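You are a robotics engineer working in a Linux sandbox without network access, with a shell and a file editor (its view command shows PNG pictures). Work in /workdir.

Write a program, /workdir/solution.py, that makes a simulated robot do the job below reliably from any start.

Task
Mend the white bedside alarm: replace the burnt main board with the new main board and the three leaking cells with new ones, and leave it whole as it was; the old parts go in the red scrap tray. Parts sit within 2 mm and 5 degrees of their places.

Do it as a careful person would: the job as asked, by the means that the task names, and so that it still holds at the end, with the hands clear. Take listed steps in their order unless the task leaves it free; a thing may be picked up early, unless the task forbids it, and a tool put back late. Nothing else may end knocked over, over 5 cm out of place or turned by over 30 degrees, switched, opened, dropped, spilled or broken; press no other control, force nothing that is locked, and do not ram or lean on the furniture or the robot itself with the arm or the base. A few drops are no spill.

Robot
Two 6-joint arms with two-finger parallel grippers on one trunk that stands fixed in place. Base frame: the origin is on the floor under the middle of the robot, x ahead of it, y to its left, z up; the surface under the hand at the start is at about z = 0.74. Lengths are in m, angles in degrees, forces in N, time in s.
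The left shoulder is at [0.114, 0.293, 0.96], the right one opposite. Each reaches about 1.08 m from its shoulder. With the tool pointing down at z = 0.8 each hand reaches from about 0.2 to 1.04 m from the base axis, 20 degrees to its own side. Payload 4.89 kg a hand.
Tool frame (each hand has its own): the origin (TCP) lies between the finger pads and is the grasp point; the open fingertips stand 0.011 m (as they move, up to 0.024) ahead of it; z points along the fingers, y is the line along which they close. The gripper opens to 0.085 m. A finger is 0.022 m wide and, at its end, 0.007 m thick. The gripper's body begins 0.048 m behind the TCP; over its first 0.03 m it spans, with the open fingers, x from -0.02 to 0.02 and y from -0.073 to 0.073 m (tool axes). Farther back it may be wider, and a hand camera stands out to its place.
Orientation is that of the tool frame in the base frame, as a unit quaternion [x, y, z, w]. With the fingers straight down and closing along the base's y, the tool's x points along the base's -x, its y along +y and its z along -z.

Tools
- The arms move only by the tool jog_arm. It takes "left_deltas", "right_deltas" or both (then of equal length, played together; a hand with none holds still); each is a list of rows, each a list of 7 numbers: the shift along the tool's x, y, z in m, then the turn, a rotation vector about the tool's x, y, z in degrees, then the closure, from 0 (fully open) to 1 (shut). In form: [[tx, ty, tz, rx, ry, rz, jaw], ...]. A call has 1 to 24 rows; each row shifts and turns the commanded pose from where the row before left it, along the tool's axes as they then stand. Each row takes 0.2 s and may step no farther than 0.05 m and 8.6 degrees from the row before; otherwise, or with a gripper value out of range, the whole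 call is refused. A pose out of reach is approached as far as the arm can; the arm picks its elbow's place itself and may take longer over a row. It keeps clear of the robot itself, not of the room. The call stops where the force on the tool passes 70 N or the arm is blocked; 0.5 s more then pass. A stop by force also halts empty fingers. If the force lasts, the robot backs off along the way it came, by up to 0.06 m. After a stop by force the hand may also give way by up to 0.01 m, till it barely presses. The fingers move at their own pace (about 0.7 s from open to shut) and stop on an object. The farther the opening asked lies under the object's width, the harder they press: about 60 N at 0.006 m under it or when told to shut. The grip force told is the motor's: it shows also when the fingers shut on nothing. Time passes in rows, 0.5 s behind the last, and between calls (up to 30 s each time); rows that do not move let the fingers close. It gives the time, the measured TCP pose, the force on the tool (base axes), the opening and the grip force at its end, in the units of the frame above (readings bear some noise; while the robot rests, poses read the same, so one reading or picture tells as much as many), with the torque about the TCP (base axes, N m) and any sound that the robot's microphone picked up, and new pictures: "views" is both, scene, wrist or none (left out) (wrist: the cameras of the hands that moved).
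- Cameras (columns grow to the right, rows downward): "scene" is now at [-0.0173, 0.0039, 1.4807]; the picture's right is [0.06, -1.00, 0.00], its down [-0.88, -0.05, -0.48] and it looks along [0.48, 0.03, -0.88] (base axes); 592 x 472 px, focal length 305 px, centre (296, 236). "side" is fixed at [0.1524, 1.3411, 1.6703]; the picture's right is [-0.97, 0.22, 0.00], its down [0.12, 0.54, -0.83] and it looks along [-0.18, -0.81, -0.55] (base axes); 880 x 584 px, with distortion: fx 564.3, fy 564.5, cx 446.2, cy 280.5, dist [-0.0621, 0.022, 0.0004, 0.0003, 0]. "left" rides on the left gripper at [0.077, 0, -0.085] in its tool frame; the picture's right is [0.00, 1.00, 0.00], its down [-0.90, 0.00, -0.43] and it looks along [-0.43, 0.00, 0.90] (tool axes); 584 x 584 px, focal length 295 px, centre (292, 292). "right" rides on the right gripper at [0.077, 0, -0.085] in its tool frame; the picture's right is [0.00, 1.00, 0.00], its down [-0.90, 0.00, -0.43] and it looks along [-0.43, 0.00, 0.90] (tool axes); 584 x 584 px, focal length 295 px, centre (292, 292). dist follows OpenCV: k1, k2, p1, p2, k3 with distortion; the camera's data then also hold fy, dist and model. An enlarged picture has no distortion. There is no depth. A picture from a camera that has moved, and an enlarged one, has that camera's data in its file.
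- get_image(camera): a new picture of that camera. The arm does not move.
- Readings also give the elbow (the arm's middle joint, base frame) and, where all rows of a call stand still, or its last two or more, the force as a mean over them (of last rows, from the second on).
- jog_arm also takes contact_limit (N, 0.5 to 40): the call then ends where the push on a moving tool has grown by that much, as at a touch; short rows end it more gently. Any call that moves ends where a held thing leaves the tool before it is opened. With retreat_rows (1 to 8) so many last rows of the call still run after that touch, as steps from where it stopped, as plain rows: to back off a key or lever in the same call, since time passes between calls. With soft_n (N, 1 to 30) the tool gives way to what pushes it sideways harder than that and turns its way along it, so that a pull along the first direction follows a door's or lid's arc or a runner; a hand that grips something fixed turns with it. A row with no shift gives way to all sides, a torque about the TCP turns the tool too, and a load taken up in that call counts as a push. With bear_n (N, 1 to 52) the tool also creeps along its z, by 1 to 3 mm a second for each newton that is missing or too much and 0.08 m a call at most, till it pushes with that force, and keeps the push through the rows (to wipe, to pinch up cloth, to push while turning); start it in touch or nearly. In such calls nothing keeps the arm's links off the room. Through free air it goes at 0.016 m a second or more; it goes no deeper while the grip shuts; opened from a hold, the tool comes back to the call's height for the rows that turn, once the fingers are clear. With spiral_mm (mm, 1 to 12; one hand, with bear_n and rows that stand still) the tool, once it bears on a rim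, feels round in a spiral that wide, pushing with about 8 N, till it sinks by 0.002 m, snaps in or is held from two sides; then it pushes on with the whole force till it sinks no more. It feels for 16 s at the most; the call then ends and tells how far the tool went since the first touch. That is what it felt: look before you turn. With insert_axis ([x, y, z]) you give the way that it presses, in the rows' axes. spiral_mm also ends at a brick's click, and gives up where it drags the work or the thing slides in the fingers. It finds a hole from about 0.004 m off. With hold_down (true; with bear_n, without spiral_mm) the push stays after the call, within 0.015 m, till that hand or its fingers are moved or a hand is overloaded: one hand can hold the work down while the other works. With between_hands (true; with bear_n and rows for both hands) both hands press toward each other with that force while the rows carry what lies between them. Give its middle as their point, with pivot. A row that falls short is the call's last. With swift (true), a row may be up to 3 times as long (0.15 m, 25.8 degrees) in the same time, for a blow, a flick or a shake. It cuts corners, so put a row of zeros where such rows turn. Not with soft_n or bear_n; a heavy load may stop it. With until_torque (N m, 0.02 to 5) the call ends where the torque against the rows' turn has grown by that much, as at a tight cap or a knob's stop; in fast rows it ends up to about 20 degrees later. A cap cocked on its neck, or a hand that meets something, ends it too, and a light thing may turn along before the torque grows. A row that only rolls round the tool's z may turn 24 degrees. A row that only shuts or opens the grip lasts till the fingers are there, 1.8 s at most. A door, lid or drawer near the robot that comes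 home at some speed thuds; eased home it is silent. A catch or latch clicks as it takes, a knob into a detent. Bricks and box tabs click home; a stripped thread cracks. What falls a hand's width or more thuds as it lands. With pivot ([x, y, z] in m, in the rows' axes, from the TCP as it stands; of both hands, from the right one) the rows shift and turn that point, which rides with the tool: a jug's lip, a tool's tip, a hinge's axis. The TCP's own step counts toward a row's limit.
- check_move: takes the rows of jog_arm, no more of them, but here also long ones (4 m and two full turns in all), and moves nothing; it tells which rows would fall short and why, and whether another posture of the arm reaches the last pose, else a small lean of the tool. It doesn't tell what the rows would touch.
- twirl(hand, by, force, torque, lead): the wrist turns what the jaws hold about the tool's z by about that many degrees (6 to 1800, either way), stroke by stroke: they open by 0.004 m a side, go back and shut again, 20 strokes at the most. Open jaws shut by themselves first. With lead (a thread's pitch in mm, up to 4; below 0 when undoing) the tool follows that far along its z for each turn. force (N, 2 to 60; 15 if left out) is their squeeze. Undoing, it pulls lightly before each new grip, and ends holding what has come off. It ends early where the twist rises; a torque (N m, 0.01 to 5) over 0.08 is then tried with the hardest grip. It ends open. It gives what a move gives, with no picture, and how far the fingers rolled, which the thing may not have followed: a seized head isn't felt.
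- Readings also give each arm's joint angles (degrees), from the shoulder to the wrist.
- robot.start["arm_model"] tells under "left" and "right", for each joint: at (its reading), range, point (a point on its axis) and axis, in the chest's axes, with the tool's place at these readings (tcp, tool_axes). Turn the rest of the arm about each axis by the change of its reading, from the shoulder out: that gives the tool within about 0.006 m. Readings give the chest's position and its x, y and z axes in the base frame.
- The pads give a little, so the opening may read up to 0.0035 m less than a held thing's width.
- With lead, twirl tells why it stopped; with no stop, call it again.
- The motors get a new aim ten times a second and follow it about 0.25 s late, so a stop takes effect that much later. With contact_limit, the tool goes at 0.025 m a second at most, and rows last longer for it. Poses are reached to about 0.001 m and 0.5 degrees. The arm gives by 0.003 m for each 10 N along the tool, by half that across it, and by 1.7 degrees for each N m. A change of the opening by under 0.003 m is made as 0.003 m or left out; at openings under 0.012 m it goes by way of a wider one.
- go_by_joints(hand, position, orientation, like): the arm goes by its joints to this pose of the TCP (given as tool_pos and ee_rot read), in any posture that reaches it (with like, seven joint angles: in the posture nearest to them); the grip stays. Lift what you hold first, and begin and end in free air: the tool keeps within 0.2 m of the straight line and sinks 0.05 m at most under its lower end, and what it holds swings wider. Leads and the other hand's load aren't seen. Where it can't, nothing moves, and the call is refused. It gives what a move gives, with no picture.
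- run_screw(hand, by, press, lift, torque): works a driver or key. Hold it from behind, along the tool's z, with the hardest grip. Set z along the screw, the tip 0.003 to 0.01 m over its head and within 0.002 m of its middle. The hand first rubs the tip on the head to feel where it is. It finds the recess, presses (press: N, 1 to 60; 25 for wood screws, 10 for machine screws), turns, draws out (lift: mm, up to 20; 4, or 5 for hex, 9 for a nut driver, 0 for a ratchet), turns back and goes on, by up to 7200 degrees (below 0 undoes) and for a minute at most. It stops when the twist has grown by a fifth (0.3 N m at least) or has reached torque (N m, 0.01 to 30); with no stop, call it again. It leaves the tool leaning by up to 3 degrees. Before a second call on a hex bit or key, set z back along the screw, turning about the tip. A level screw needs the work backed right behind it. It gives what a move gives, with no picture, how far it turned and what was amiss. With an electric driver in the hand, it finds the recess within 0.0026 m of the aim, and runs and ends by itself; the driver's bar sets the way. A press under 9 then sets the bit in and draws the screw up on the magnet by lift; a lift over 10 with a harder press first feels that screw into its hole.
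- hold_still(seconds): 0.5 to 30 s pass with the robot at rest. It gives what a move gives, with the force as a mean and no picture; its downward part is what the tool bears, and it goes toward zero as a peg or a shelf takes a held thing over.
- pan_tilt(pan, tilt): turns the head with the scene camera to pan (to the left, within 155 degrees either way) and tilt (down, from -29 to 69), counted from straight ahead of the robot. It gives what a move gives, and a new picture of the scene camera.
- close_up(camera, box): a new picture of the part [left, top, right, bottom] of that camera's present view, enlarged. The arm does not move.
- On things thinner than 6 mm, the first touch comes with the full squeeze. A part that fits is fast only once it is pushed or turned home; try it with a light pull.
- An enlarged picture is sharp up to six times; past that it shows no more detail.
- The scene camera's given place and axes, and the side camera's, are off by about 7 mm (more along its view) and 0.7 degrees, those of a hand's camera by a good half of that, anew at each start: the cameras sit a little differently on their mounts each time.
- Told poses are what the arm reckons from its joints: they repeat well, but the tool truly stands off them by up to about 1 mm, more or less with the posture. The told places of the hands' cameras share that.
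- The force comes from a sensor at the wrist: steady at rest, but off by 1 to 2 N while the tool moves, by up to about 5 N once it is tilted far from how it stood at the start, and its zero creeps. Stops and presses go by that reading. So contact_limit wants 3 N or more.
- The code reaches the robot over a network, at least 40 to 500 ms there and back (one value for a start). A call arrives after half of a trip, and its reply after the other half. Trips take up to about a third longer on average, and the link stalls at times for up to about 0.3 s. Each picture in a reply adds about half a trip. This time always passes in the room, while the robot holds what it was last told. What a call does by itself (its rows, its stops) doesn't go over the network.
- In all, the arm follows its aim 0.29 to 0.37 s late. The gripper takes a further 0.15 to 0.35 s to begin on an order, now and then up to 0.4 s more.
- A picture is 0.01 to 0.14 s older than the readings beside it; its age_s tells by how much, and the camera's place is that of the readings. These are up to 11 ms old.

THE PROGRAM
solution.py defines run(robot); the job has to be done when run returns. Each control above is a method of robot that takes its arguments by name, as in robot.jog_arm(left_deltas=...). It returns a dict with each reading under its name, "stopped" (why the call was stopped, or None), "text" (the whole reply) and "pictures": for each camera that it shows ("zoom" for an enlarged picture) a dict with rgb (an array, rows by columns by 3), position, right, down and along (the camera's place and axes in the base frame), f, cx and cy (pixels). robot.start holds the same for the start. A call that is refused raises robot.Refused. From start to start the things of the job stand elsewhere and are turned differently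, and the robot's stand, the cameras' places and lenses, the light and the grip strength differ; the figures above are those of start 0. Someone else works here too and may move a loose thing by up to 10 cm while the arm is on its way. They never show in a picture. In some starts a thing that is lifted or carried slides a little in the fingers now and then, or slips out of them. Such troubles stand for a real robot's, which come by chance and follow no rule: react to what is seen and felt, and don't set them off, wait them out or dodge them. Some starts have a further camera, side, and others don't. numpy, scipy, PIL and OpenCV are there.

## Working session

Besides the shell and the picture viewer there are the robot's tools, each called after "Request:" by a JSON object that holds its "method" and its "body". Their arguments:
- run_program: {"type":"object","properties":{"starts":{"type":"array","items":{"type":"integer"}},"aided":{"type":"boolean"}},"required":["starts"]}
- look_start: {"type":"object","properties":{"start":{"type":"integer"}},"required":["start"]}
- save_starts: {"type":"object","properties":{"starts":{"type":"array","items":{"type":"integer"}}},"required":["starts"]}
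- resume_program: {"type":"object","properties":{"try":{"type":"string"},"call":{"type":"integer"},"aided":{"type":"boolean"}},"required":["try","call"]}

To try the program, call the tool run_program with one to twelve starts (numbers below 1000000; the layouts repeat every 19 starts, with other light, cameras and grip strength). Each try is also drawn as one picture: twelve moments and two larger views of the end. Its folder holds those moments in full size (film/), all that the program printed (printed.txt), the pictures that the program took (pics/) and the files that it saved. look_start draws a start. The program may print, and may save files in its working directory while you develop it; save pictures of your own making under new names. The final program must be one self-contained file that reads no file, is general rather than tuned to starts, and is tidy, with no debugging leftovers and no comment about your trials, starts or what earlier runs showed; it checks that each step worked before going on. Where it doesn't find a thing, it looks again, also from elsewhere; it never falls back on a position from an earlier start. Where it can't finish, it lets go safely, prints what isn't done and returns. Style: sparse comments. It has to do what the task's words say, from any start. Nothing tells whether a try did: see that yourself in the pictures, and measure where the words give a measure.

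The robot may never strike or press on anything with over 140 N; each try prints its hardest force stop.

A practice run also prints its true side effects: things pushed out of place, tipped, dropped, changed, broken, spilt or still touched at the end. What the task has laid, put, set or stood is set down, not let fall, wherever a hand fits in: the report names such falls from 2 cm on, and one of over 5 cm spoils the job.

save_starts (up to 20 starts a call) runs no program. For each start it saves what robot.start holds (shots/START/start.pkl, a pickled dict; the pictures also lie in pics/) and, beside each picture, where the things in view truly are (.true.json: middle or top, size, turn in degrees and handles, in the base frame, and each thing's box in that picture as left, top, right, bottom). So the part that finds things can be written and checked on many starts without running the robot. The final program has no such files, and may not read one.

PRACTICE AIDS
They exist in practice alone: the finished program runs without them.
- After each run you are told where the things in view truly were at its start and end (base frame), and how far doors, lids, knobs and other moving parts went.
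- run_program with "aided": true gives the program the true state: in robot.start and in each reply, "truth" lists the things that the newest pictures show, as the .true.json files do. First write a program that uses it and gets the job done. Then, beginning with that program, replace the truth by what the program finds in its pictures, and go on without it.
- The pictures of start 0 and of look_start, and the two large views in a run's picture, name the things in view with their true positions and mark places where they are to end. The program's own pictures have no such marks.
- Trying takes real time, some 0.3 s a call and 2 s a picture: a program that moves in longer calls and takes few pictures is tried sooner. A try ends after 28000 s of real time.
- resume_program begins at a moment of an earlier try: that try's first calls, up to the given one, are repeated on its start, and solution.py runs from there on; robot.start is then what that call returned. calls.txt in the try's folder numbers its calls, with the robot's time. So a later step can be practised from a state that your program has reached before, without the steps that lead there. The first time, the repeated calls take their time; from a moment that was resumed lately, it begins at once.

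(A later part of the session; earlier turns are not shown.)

View /workdir/pics/a.png

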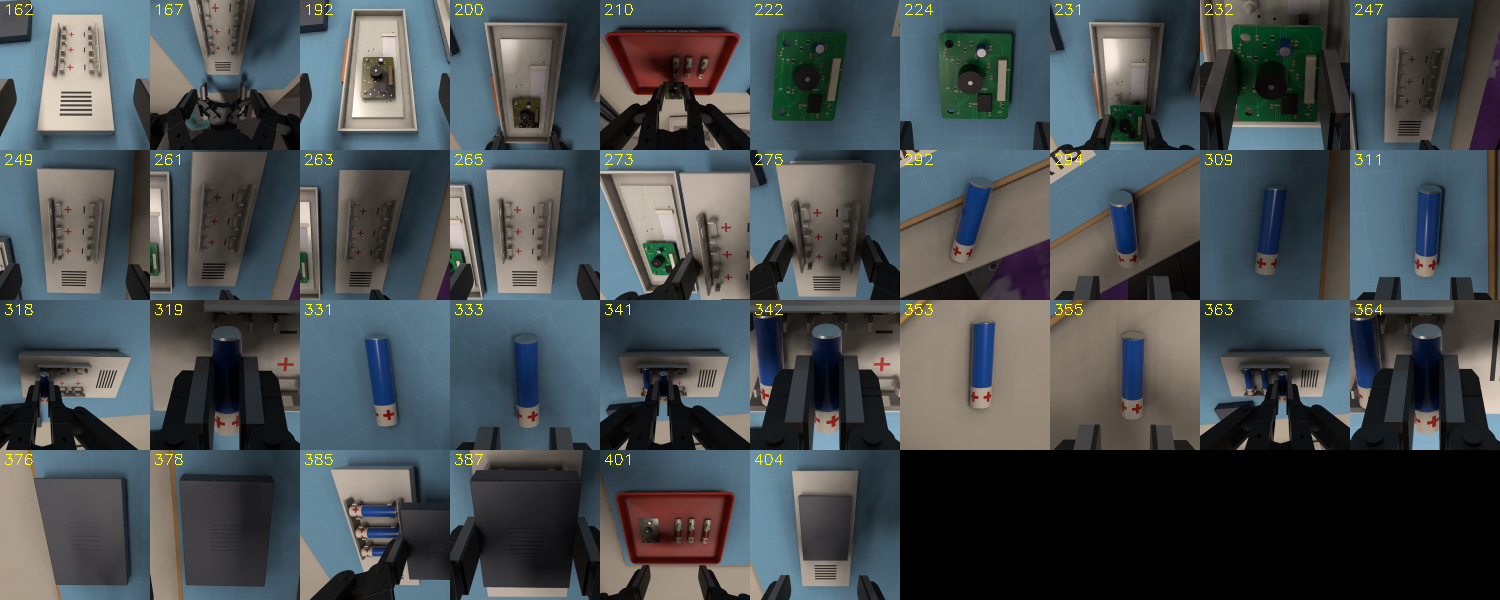

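View /workdir/pics/b.png

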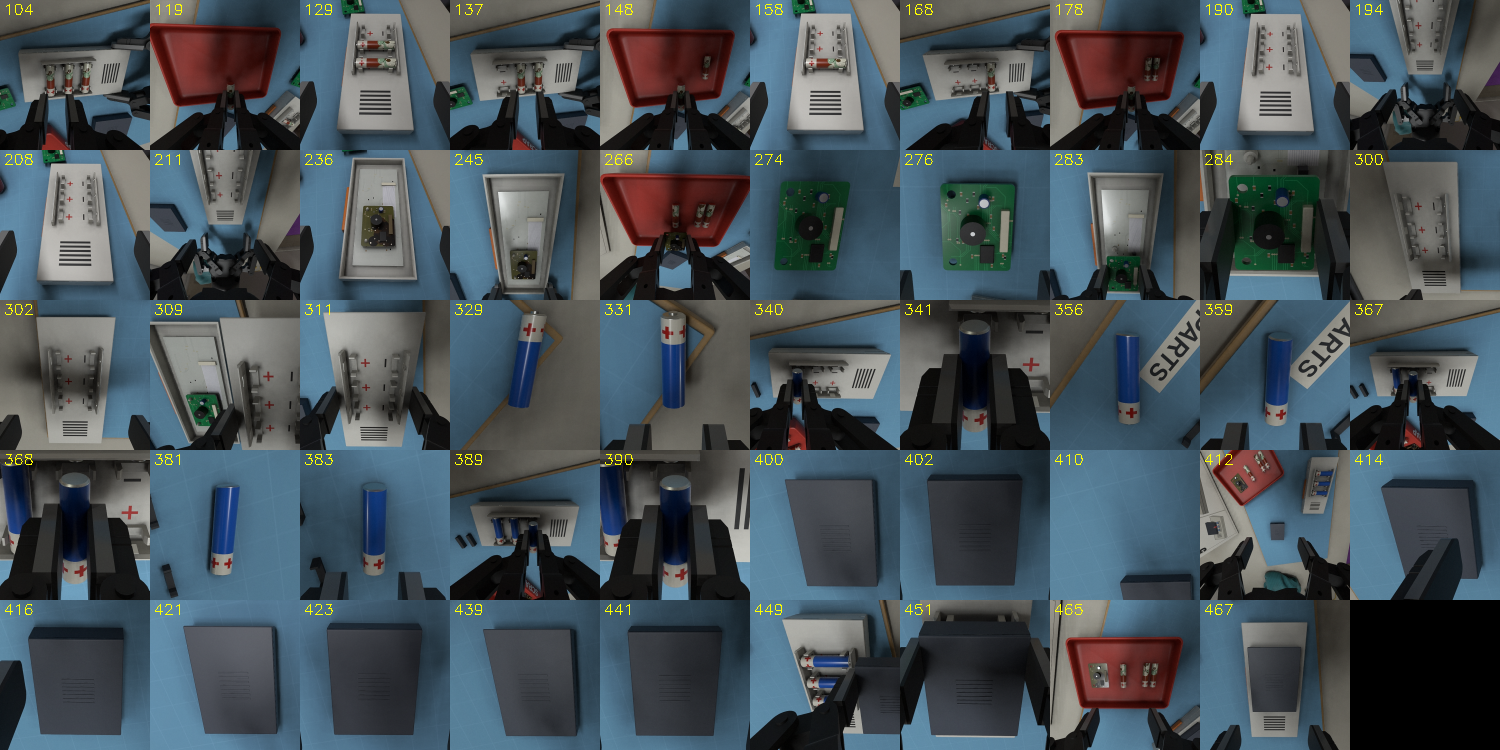

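```bash
cd /workdir && sed -n 600,1160p solution.py
```

```text
        pose = frame(*self.reading('tool_pos'))
        pose[:3, :3] = Rotation.from_quat(self.reading('ee_rot')).as_matrix()
        return raised(pose, self.bias)

    @property
    def width(self):
        return self.reading('gripper_width')

    @property
    def force(self):
        return np.array(self.reading('force'))

    @property
    def push(self):
        return self.force[2]

    def blinds(self):
        """Boxes around the gripper and what it holds."""
        inner, tip = self.width / 2, fingertip(self.width)
        body = [[(-0.039, -0.039, -0.2), (0.039, 0.039, -0.0655)],
                [(-0.012, -0.039, -0.1), (0.012, 0.039, -0.05)]]
        finger = [[(-0.012, inner, tip - 0.04), (0.012, inner + 0.009, tip)],
                  [(-0.015, inner + 0.005, -0.03), (0.015, inner + 0.022, tip - 0.015)],
                  [(-0.021, inner + 0.002, -0.1), (0.021, 0.077, tip - 0.04)]]
        blinds = [(self.pose, box) for box in np.vstack([body, finger, np.multiply(finger, [1, -1, 1])])]
        return blinds + ([(self.pose @ self.held, 1.03 * self.part.shape.box)] if self.part else [])

    def jut(self, pose):
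        """How much lower than usual the fingertips or the held part reach if it has this pose."""
        tips = apply(inv(self.held), lattice([-0.011, 0.011], 0, fingertip(self.width)))
        lowest = apply(pose, np.vstack([tips, lattice(*self.part.shape.box.T)]))[:, 2].min()
        return max(0.0, pose[2, 3] - self.part.rest - lowest)

    def photo(self, points=None):
        """A picture of the hand's camera, enlarged to these points if there are any."""
        if points is None:
            picture = self.link.call('get_image', camera=self.name)['pictures'][self.name]
        else:
            self.lens.pose = self.pose @ self.camera @ self.mount
            picture = self.link.close_up(self.name, self.lens.window(points))
        view = View(picture, self.blinds(), self.cast)
        view.pose = raised(view.pose, self.bias) @ self.mount
        return view

    def jog(self, rows, **options):
        jaw = float(np.clip(1 - self.opening / WIDE, 0, 1))
        rows = [[*map(float, row), jaw] for row in rows]
        stopped = self.link.call('jog_arm', **{self.name + '_deltas': rows}, **options)['stopped']
        if stopped and 'left the tool' in stopped:
            self.link.call('hold_still', seconds=0.6)
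            stopped = None
        if self.part and self.width < self.part.width - 0.005:
            self.part.pose = self.pose @ self.held
            part, self.part = self.part, None
            raise Slipped(self, part)
        return stopped

    def rows(self, start, goal, step):
        """Rows along the straight line, turning the way that the wrist has room for."""
        spin = wrap(heading(goal) - heading(start))
        spin += 360 * round((self.arm.roll(goal) - self.arm.roll(start) - spin) / 360)
        rest = Rotation.from_matrix((inv(start) @ frame(yaw=-spin) @ goal)[:3, :3]).as_rotvec()
        shift = goal[:3, 3] - start[:3, 3]
        count = int(max(norm(shift) / step, (abs(spin) + np.degrees(norm(rest))) / 8)) + 1
        rows, before = [], start
        for t in np.arange(1, count + 1) / count:
            pose = frame(yaw=t * spin) @ start @ nudge([0, 0, 0, *t * rest])
            pose[:3, 3] = start[:3, 3] + t * shift
            row, before = inv(before) @ pose, pose
            rows.append([*row[:3, 3], *Rotation.from_matrix(row[:3, :3]).as_rotvec(degrees=True)])
        return rows

    def play(self, goal, step, **options):
        for _ in range(5):
            rows = self.rows(self.pose, goal, step) + STAND_STILL
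            stopped = self.jog(rows[:24], **options)
            if stopped or len(rows) <= 24:
                break
        return stopped

    def move(self, goal, step=0.04):
        """Moves through free air until the hand is there."""
        for _ in range(4):
            distance, angle = apart(self.pose, goal)
            if distance < 0.003 and angle < 1.2:
                return
            stopped = self.play(goal, step)
            if stopped:
                raise Trouble(f'the {self.name} hand was stopped: {stopped}')
        raise Trouble(f'the {self.name} hand fell short')

    def settle(self, goal):
        """Takes out the last small error, in whole steps of the arm's resolution."""
        for _ in range(3):
            error = (goal - self.pose)[:3, 3] / RESOLUTION
            shift = RESOLUTION * np.round(error) * (np.abs(error) > 0.6)
            turn = Rotation.from_matrix((inv(self.pose) @ goal)[:3, :3]).as_rotvec(degrees=True)
            turn *= np.abs(turn) > 0.45
            if not shift.any() and not turn.any():
                return
            self.jog([[*shift @ self.pose[:3, :3], *turn]] + STAND_STILL)

    def lower(self, goal, force=4.0):
        """Goes gently to a pose; gives the height that is left if it touches before."""
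        touched = self.play(goal, 0.004, contact_limit=force)
        gap = self.pose[2, 3] - goal[2, 3]
        return max(0.0, gap) if touched or gap > 0.003 else 0.0

    def shift(self, up):
        """Shifts the aim up or down, whatever the load, and waits for a steady force."""
        self.jog([[*self.pose[2, :3] * up, 0, 0, 0]] + STAND_STILL)

    def load(self, force):
        """Brings the upward force on the tool to this reading."""
        for _ in range(6):
            if abs(self.push - force) < 4:
                return
            self.shift(np.clip(GIVE * (self.push - force), -0.015, 0.015))

    def set_opening(self, width):
        if width != self.opening:
            self.opening = width
            self.jog([[0] * 6])

    def squeeze(self, width):
        """Shuts the fingers hard on something this wide; tells whether it is there."""
        self.set_opening(max(0.0, width - 0.011))
        return width - 0.0037 < self.width < width + 0.002


# The job

class Grip:
    """A way to take a part: the tool's pose in the part's frame and the widths."""

    def __init__(self, pose, width, opening):
        self.pose, self.width, self.opening = pose, width, opening

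    def intrusion(self, points):
        """How much of these points, in the part's frame, lies between or close by the fingers."""
        x, y, z = apply(inv(self.pose), points).T
        gaps = np.max([abs(x) - 0.011, abs(y) - self.opening / 2 - 0.0075, z - fingertip(self.width)], 0)
        return np.clip(1 - gaps / 0.002, 0, 2).sum()


class Part:
    """A thing on the table.

    seat: its pose in the clock; rest: height of its origin over what it lies on; carry: that
    height when it is carried; room: the half length and width that it and the fingers need.
    """

    def __init__(self, name, shape, grips=(), seat=None, rest=0.0, carry=0.036, room=(0.04, 0.04)):
        self.name, self.shape, self.grips, self.seat = name, shape, grips, seat
        self.rest, self.carry, self.room = rest, carry, room
        self.pose = self.width = None
        self.loose = self.fitted = False
        self.shunned = []

    def outline(self, margin=0.0):
        box = self.shape.box + np.array([[-1], [1]]) * [margin, margin, 0]
        return apply(self.pose, lattice(*box.T))


def grips_across(z, width, opening, places):
    return [Grip(grip_at(x, 0, z, width), width, opening) for x in places]


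def grips_lengthwise(places):
    return [Grip(grip_at(0, y, -0.004, 0.0445, yaw=90), 0.0445, 0.053) for y in places]


def leaning_grips(z, width, yaw):
    poses = [grip_at(0.006 * s, 0, z, width, lean=20 * s, along=0.011 * s) for s in (1, -1)]
    return [Grip(frame(yaw=yaw) @ pose, width, width + 0.007) for pose in poses]


CELL_GRIPS = (grips_across(-0.0043, 0.0105, 0.017, [0]) + grips_lengthwise([0.0075, -0.0075])
              + grips_across(-0.0043, 0.0105, 0.015, [0.016, -0.016, 0.026, -0.026])
              + leaning_grips(-0.0043, 0.0105, 0) + leaning_grips(-0.0043, 0.0445, 90)
              + grips_across(-0.0043, 0.0105, 0.015, [0.021, -0.021, 0.029, -0.029])
              + grips_lengthwise([0, 0.011, -0.011, 0.0135, -0.0135]))
BOARD_GRIPS = grips_across(-0.0035, 0.034, 0.043, [0, 0.01, -0.01])
# A board that lies flat is too thin to be taken by its edges.
BUZZER_GRIPS = [Grip(BUZZER @ grip_at(x, 0, -0.0055, 0.012), 0.012, 0.019) for x in (-0.003, -0.007)]
LID_GRIPS = (grips_across(0.004, 0.055, 0.07, [0, 0.02, -0.02])
             + grips_across(0.004, 0.055, 0.06, [0.032, -0.032, 0])
             + [Grip(grip_at(0, y, 0.004, 0.075, yaw=90), 0.075, 0.081) for y in (0, 0.02, -0.02)])
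SHELL_GRIPS = (grips_across(0.0062, 0.07, WIDE, [0, 0.03, -0.03])
               + grips_across(0.0062, 0.07, 0.075, [0.066, -0.066, 0]))
CLOCK_GRIPS = (grips_across(0.004, 0.07, WIDE, [0.044, -0.044])
               + grips_across(0.004, 0.07, 0.075, [0.044, -0.044]))

# While the left hand holds the grille end, the right one leans away from it.
CELL_PULL = Grip(frame(roll=-10) @ CELL_GRIPS[0].pose, 0.0105, 0.016)
BOARD_PULL = Grip(grip_at(0.003, 0, -0.002, 0.034, lean=12), 0.034, 0.042)
SHELL_PULL = Grip(grip_at(-0.052, 0, 0.005, 0.07, lean=24, along=0.011), 0.07, WIDE)
HOLD = grip_at(-0.053, 0, 0.013, 0.07, lean=-60)
# Case and shell are flush: only a corner of the fingertips can take the case alone, and the
# other corner then juts out under it. So the clock is lifted for that, and set down upright.
PINCH, UPRIGHT_PINCH = (grip_at(-0.0675, 0, 0.006, 0.07, lean=lean, along=0.011) for lean in (-55, -10))
PINCH_LIFT = 0.019
LEFT_HAND_ROOM = np.array([[[-0.135, -0.085], [-0.03, 0.085]], [[-0.205, -0.045], [-0.135, 0.045]]])
HOLD_FORCE, PULL_LIMIT, PUSH_LIMIT = 30, 50, 56

LYING = spread(0.01, 0.01, 0.01, 15, 15, 10)
LYING_CELL = spread(0.01, 0.01, 0.01, 0, 15, 10)
SLIDE = 0.0022
AIMS = 0.001 * np.array([(0, 0), (0, 0), (0, 0), (1, 0), (-1, 0), (0, 1), (0, -1)])
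TRAY_FLOOR, BOARD_STAND = 0.004, 0.008
BOARD_SPOTS, CELL_SPOTS = (0.046, 0.01, -0.02, -0.046), (-0.056, -0.03, -0.004, 0.022, 0.05)
WORK_AREA, SURVEYED = (0.5, 0, 0.75), (0.48, 1.04)
MOUNT_ERROR = spread(0.005, 0.005, 0.005, 0.6, 0.6, 0.6)
MATCH, CELL_MATCH, GOOD_FIT, SURE_FIT = 0.25, 0.33, 0.6, 0.7


class Repair:
    def __init__(self, robot):
        self.link = Link(robot)
        self.left = Hand(self.link, 'left', frame(0.42, 0.58, 1.05, 180) @ POINTING_DOWN)
        self.right = Hand(self.link, 'right', frame(0.42, -0.33, 1.05, 180) @ POINTING_DOWN)
        self.floor = 0.74 + MAT_THICKNESS
        self.clock = Part('clock', CLOSED_CLOCK, CLOCK_GRIPS, carry=0.005, room=(0.085, 0.055))
        self.tray = Part('scrap tray', TRAY)
        self.lid = Part('lid', LID, LID_GRIPS, LID_SEAT, carry=0.044, room=(0.05, 0.055))
        self.shell = Part('back shell', SHELL, SHELL_GRIPS, SHELL_SEAT, room=(0.09, 0.06))
        self.old_board = Part('burnt board', OLD_BOARD, BOARD_GRIPS, BOARD_SEAT, rest=0.002)
        self.new_board = Part('new board', NEW_BOARD, BOARD_GRIPS, BOARD_SEAT, rest=0.002)
        self.old_cells, self.new_cells = (
            [Part(f'{age} cell {n}', shape, CELL_GRIPS, seat, Cylinder.RADIUS, 0.0495)
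             for n, seat in enumerate(CELL_SEATS, 1)]
            for age, shape in (('old', OLD_CELL), ('new', NEW_CELL)))
        self.parts = [self.clock, self.tray, self.lid, self.shell, self.old_board,
                      self.new_board, *self.old_cells, *self.new_cells]
        for part in (self.lid, self.shell, self.old_board, *self.old_cells):
            part.fitted = True
        self.mat = self.scene = self.obstacles = None
        self.scene_mount = self.clock_moved = np.eye(4)
        self.lookalikes = []
        self.left_at_clock, self.left_zero, self.hold_needed = False, 0.0, True
        self.scrapped = {}

    # Moving about

    def travel(self, hand, goal):
        """Lifts the hand clear, then takes it straight to a pose."""
        if hand.part:
            short = self.carrying(hand, hand.pose @ hand.held)[2, 3] - hand.pose[2, 3]
        else:
            short = self.floor + 0.075 - hand.pose[2, 3]
        if short > 0.002:
            hand.move(raised(hand.pose, short), 0.015)
        hand.move(hand.arm.within_roll(goal))

    def over(self, goal):
        """The pose from which an empty hand looks at a grip and goes down to it."""
        return at_height(goal, max(goal[2, 3] + 0.055, self.floor + 0.078))

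    def carrying(self, hand, pose):
        """The hand's pose that has its part over this pose, at carrying height."""
        return at_height(pose, self.floor + hand.part.carry + hand.jut(pose)) @ inv(hand.held)

    def left_away(self):
        left = self.left
        if self.left_at_clock and left.push > self.left_zero:
            left.load(self.left_zero + 2)
        self.left_at_clock = False
        left.set_opening(WIDE)
        self.travel(left, left.rest)

    def right_aside(self):
        hand = self.right
        goal = frame(self.mat[0, 3], min(self.clock.pose[1, 3], self.mat[1, 3]) - 0.3,
                     self.floor + 0.13, heading(self.clock.pose))
        if hand.pose[1, 3] > goal[1, 3] + 0.02:
            self.travel(hand, self.carrying(hand, goal) if hand.part else goal @ POINTING_DOWN)

    def make_way_for(self, hand):
        if hand is self.right:
            self.left_away()
        elif self.right.part:
            self.right_aside()
        else:
            self.travel(self.right, self.right.rest)

    def can_grip(self, hand, pose, margin=0):
        return hand.arm.reaches(pose, margin) and hand.arm.reaches(self.over(pose), margin)

    # Finding things

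    def others(self, part):
        return [other for other in self.parts if other.loose and other is not part]

    def scene_views(self, centre, size):
        """Enlarged pictures of the head camera that cover a stretch of the table."""
        views, count = [], int(np.ceil(size[1] / 0.36))
        behind = [(self.mat, np.array([[-1, 0.22, -0.02], [1, 0.5, 0.5]]))]
        for n in range(count):
            ys = centre[1] + size[1] * (np.array([n, n + 1]) / count - 0.5)
            corners = lattice(centre[0] + np.array([-0.5, 0.5]) * size[0], ys, self.floor)
            picture = self.link.close_up('scene', self.scene.window(corners))
            views.append(View(picture, behind).remounted(self.scene_mount))
        cast = colour_cast(views, self.mat)
        for view in views:
            view.cast = cast
        return views

    def doubles(self, part):
        """Boxes around what is known to look like this part."""
        return self.lookalikes + [(self.clock.pose @ other.seat, 1.1 * other.shape.box)
                                  for other in self.parts if other.fitted and other.shape is part.shape]

    def match(self, part, views, guess, radius, heights):
        """Takes the best match in these pictures as the part's pose, if it is good enough."""
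        taken = [(other.pose, 1.1 * other.shape.box) for other in self.others(part)
                 if other.grips is part.grips or {other, part} == {self.clock, self.shell}]
        taken += [(self.tray.pose @ pose, 1.2 * other.shape.box) for other, pose in self.scrapped.items()
                  if other.shape is part.shape]
        views = [view.without(taken + self.doubles(part)) for view in views]
        turn = 90 if part in (self.clock, self.tray, self.lid) and part.loose else 180
        pose, score = max((search(part.shape, views, at_height(guess, self.floor + z), radius, turn)
                           for z in heights), key=lambda found: found[1])
        found = score > (CELL_MATCH if part.grips is CELL_GRIPS else MATCH)
        if found:
            part.pose, part.loose = pose, True
        return found

    def find_mat(self):
        guess = frame(0.5, 0.1, self.floor, -90)
        for pan, tilt in ((0, 58), (20, 50), (-20, 50)):
            picture = self.link.call('pan_tilt', pan=pan, tilt=tilt)['pictures']['scene']
            self.scene, self.scene_mount = View(picture), np.eye(4)
            self.mat, score = max((search(MAT, [View(picture, cast=cast)], guess, 0.3, 60)
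                                   for cast in LIKELY_CASTS), key=lambda found: found[1])
            if score > 0.15:
                return
        raise Trouble('the work mat is not to be seen')

    def balance_colours(self, hand):
        above = frame(*self.mat[:2, 3], self.floor + 0.25, 180) @ POINTING_DOWN
        self.travel(hand, hand.arm.within_reach(above))
        hand.cast = colour_cast([hand.photo()], self.mat)

    def survey(self):
        for hand in (self.right, self.left):
            self.travel(hand, hand.rest)
        self.find_mat()
        views = self.scene_views(self.mat[:2, 3], SURVEYED)
        self.balance_colours(self.right)
        for part, z in ((self.clock, 0), (self.tray, 0), (self.new_board, BOARD_STAND),
                        *((cell, 0.003) for cell in self.new_cells)):
            if not self.match(part, views, self.mat, 0.5 if part in self.new_cells else 0.36, [z]):
                part.pose = self.mat
                self.find(self.right, part, 2)
        self.calibrate(self.right)
        seen = search(CLOSED_CLOCK, views, self.clock.pose, 0.05, 6)[0]
        error = frame(*(self.clock.pose - seen)[:2, 3])
        self.scene_mount = inv(self.scene.pose) @ error @ self.scene.pose
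        self.scene = self.scene.remounted(self.scene_mount)
        self.mat = at_height(error @ self.mat, self.floor)
        for part in self.others(self.clock):
            part.pose = error @ part.pose
        self.map_obstacles([view.remounted(self.scene_mount) for view in views])
        self.make_way_for(self.left)
        self.balance_colours(self.left)
        self.calibrate(self.left)
        self.left_away()

    def map_obstacles(self, views):
        """Notes what stands on the mat besides the clock and the tray; cells may hide their holders."""
        xs, ys = (self.mat[i, 3] + np.arange(-0.4, 0.4, 0.002) for i in (0, 1))
        points = raster(xs, ys, self.floor)[:, :, 0]
        covered = Plan(views, xs, ys, self.floor).obstacles() & (depth(self.mat, MAT.box, points) > 0.02)
        known = [(part.pose, part.shape.box + np.array([[-1], [1]]) * [0.02, 0.02, 0.003])
                 for part in (self.clock, self.tray, *self.new_cells)]
        covered &= np.any([view.without(known).shows(points) for view in views], 0)
        holders = [apply(cell.pose, patch(-0.018, 0.018, -0.009, 0.009)) for cell in self.new_cells]
        self.obstacles = np.vstack([points[::2, ::2][covered[::2, ::2]], *holders])

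    def look_again(self):
        """Finds all loose things anew with the head camera, since any of them may have been moved."""
        parts, self.lookalikes = self.others(None), []
        views = self.scene_views(self.mat[:2, 3], SURVEYED) if parts else []
        for part in parts:
            middle = frame(*self.mat[:3, 3], heading(part.pose))
            self.match(part, views, middle, 0.5, [part.pose[2, 3] - self.floor])

    def find(self, hand, part, effort):
        """Looks for a part that is not where it was; the more effort, the farther off it begins."""
        levels = {self.clock: [0], self.tray: [0, -MAT_THICKNESS]}
        heights = part.rest + np.array(levels.get(part, [0, -MAT_THICKNESS, 0.01, 0.028]))
        last = levelled(part.pose)

        def seen_from(place, radius):
            if not hand.part:
                above = frame(*place[:2, 3], self.floor + 0.2, heading(hand.pose)) @ POINTING_DOWN
                self.travel(hand, hand.arm.within_reach(above))
            guess = frame(*place[:2, 3], 0, heading(last))
            return self.match(part, [hand.photo()], guess, radius, heights)

        if effort == 0 and self.match(part, [hand.photo()], last, 0.13, heights):
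            return
        self.make_way_for(hand)
        if effort <= 1 and seen_from(last, 0.2):
            return
        if hand.part:
            self.right_aside()
        else:
            self.travel(hand, hand.rest)
        if effort <= 2:
            views = self.scene_views(self.mat[:2, 3], SURVEYED)
            middle = frame(*self.mat[:3, 3], heading(last))
            if (self.match(part, views, last, 0.15, heights)
                    or self.match(part, views, middle, 0.5, heights[:1])):
                return
        if not any(seen_from(self.mat @ frame(x, -0.03), 0.22) for x in (0.35, 0.1, -0.15)):
            raise Trouble(f'the {part.name} is not to be found')

    def spot(self, hand, part, least_share):
        """Measures a part that is near its last pose; gives the picture if it is there."""
        view = hand.photo(part.outline(0.014))
        if self.left_at_clock and hand is self.right:
            view = view.without(self.left.blinds())
        near, guesses = (0.015, 10), [levelled(part.pose)]
        if part.seat is not None:
            view, near = view.without(self.doubles(part)), (0.018, 30)
            if depth(self.clock.pose, CASE.box, part.pose[:3, 3]) > -0.01:
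                heights = part.rest, part.seat[2, 3] - 0.001, part.seat[2, 3] + 0.004
                guesses = [at_height(guesses[0], self.floor + z) for z in heights]
        pose, score = max((search(part.shape, [view], guess, *near) for guess in guesses),
                          key=lambda found: found[1])
        found = score > MATCH
        if part is self.clock:
            rims = ((0, 0), (0.0016, 0), (-0.0016, 0), (0, 0.0016), (0, -0.0016))
            guesses = [guess @ frame(*rim) for guess in (pose, part.pose) for rim in rims]
            pose, share = best_fit(part.shape, [view], guesses, LEVEL + spread(z=0.0005), reach=0.0012)
            pose, found = at_height(pose, self.floor), score > MATCH / 2 and share > least_share
        if not found:
            return None
        part.pose = pose
        return view

    def locate(self, hand, part, standpoint):
        """Looks at a part from a standpoint that goes with its pose, until the two agree."""
        effort = 0 if part.seat is None else 1
        for _ in range(8):
            before = part.pose
            self.travel(hand, hand.arm.within_reach(standpoint(before)))
            view = self.spot(hand, part, SURE_FIT if effort < 3 else GOOD_FIT)
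            if view is None:
                self.find(hand, part, effort)
                effort += 1
            elif apart(levelled(before), part.pose)[0] < 0.012 and apart(before, part.pose)[1] < 40:
                return view
        raise Trouble(f'the {part.name} cannot be made out')

    def calibrate(self, hand):
        """Feels the clock's height and works out from four pictures how the camera sits."""
        clock = self.clock

        def standpoint(turn, x, y, height):
            upright = frame(*clock.pose[:2, 3], self.floor + height, 180)
            upright = upright @ frame(yaw=turn - hand.arm.roll(upright @ POINTING_DOWN))
            return hand.arm.within_reach(upright @ frame(-x, -y) @ POINTING_DOWN)

        for effort in range(4):
            self.travel(hand, standpoint(0, 0.03, 0, 0.2))
            if not self.match(clock, [hand.photo(clock.outline(0.04))], clock.pose, 0.04, [0]):
                self.find(hand, clock, effort)
                continue
            hand.set_opening(0.016)
            top = clock.pose @ LID_SEAT @ grip_at(0, 0, 0.015, 0.016)
            top = at_height(frame(*top[:2, 3], 0, heading(hand.pose)) @ POINTING_DOWN, top[2, 3])
            self.travel(hand, raised(top, 0.025))
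            error = hand.lower(raised(top, -0.012)) - 0.012
            self.travel(hand, raised(top, 0.04))
            hand.set_opening(WIDE)
            if abs(error) > 0.01:
                continue
            if hand is self.right:
                self.floor += error
                clock.pose = at_height(clock.pose, self.floor)
            else:
                hand.bias -= error
            views = []
            for stand in ((75, 0.03, 0, 0.14), (0, 0.05, -0.06, 0.22),
                          (0, 0.02, 0.05, 0.11), (-75, 0.03, 0, 0.14)):
                self.travel(hand, standpoint(*stand))
                views.append(hand.photo(clock.outline(0.015)))
            outline = Shape((0.15, 0.07, 0.041), [rectangle(0.15, 0.07, 0.026),
                                                  rectangle(0.075, 0.055, 0.041, 0.014)], ())
            pose, _, rough = fit(outline, views, clock.pose, LEVEL, MOUNT_ERROR, reach=0.012)
            views = [view.remounted(rough) for view in views]
            pose, share, fine = fit(CLOSED_CLOCK, views, pose, LEVEL, MOUNT_ERROR, reach=0.001)
            if share > 0.8:
                clock.pose, hand.mount = pose, hand.mount @ rough @ fine
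                return
        raise Trouble(f'the {hand.name} camera cannot be calibrated')

    # Room on the mat

    def clutter(self, part, pose, room):
        """How much is in the way of a part at this pose; 1 or more if it cannot lie there."""
        ground = apply(pose, patch(-room[0], room[0], -room[1], room[1], step=0.007))
        taken = np.zeros(len(ground), bool)
        for other in self.others(part):
            taken |= depth(other.pose, other.shape.box, ground) > -0.006
        covered = np.sum(depth(pose, np.array([[-1], [1]]) * room, self.obstacles) > 0)
        overhang = int(depth(self.mat, MAT.box, apply(pose, lattice(*part.shape.box.T))).min() < 0.004)
        return overhang + taken.any() + taken.mean() + min(covered / 6, 1) + covered / 500

    def free_place(self, hand, part, reserved=()):
        """A bare place on the mat, in the right hand's reach and out of the left hand's way."""
        kept = [(self.clock.pose, box) for box in LEFT_HAND_ROOM if self.hold_needed] + list(reserved)
        footprint = patch(*part.shape.box[:, 0], *part.shape.box[:, 1], step=0.01)
        yaws = [heading(self.clock.pose), *(heading(self.mat) + np.array([0, 25, -25, -55, -90]))]
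        costs = []
        for x, y, _ in patch(-0.28, 0.28, -0.125, 0.125, step=0.018):
            for yaw in yaws:
                pose = frame(*apply(self.mat, [x, y, part.rest]), yaw)
                if any(apart(pose, place)[0] < 0.04 for place in part.shunned):
                    continue
                in_way = max([-0.02] + [depth(*room, apply(pose, footprint)).max() for room in kept])
                stretch = max(0, norm(pose[:2, 3] - self.right.arm.points[0, :2]) - 0.8)
                cost = (20 * self.clutter(part, pose, part.room) + (50 * in_way + 1) ** 2 + 3 * stretch
                        + apart(pose, part.pose)[0] + 0.001 * abs(wrap(yaw - yaws[0])))
                costs.append((cost, pose))
        later = part.grips[0].pose
        now = inv(hand.held) if hand.part is part else later
        for _, pose in sorted(costs, key=lambda entry: entry[0]):
            if self.can_grip(hand, pose @ now, 4) and self.can_grip(self.right, pose @ later, 4):
                return pose
        raise Trouble(f'there is no place for the {part.name}')

    def reachable(self, pose, margin):
        """Whether the hands reach the clock at this pose, with a margin at the elbows."""
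        cells = [pose @ seat @ CELL_GRIPS[0].pose for seat in CELL_SEATS[::2]]
        if not all(self.can_grip(self.right, grip, margin) for grip in cells):
            return False
        wrist = apply(inv(self.mat) @ pose @ HOLD, [0, 0, -0.3])
        return not self.hold_needed or (wrist[1] < 0.3 - 0.005 * margin and all(
            self.left.arm.reaches(pose @ grip, margin) for grip in (HOLD, PINCH)))

    def hemmed_in(self, pose):
        """How far things stand into the left hand's room if the clock lies at this pose."""
        if not self.hold_needed:
            return 0.0
        ground = apply(pose, np.vstack([patch(*box.T.ravel(), step=0.01) for box in LEFT_HAND_ROOM]))
        return max(depth(other.pose, other.shape.box, ground).max() for other in self.others(self.clock))

    def make_room(self, margin=-2):
        """Turns or shifts the clock a little if a hand cannot get at it."""
        clock, start = self.clock, self.clock.pose
        if self.reachable(start, margin) and self.hemmed_in(start) < 0.012:
            return
        moves = lattice(np.arange(-4, 5) * 0.025, np.arange(-4, 5) * 0.025, np.arange(-6, 7) * 8.0)
        for x, y, turn in sorted(moves, key=lambda move: np.hypot(*move[:2]) + abs(move[2]) / 700):
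            halfway, goal = (start @ frame(t * x, t * y, 0, t * turn) for t in (0.5, 1))
            if (self.clutter(clock, halfway, (0.07, 0.03)) < 1
                    and self.clutter(clock, goal, clock.room) < 1
                    and self.hemmed_in(goal) < 0.003 and self.reachable(goal, 4)):
```

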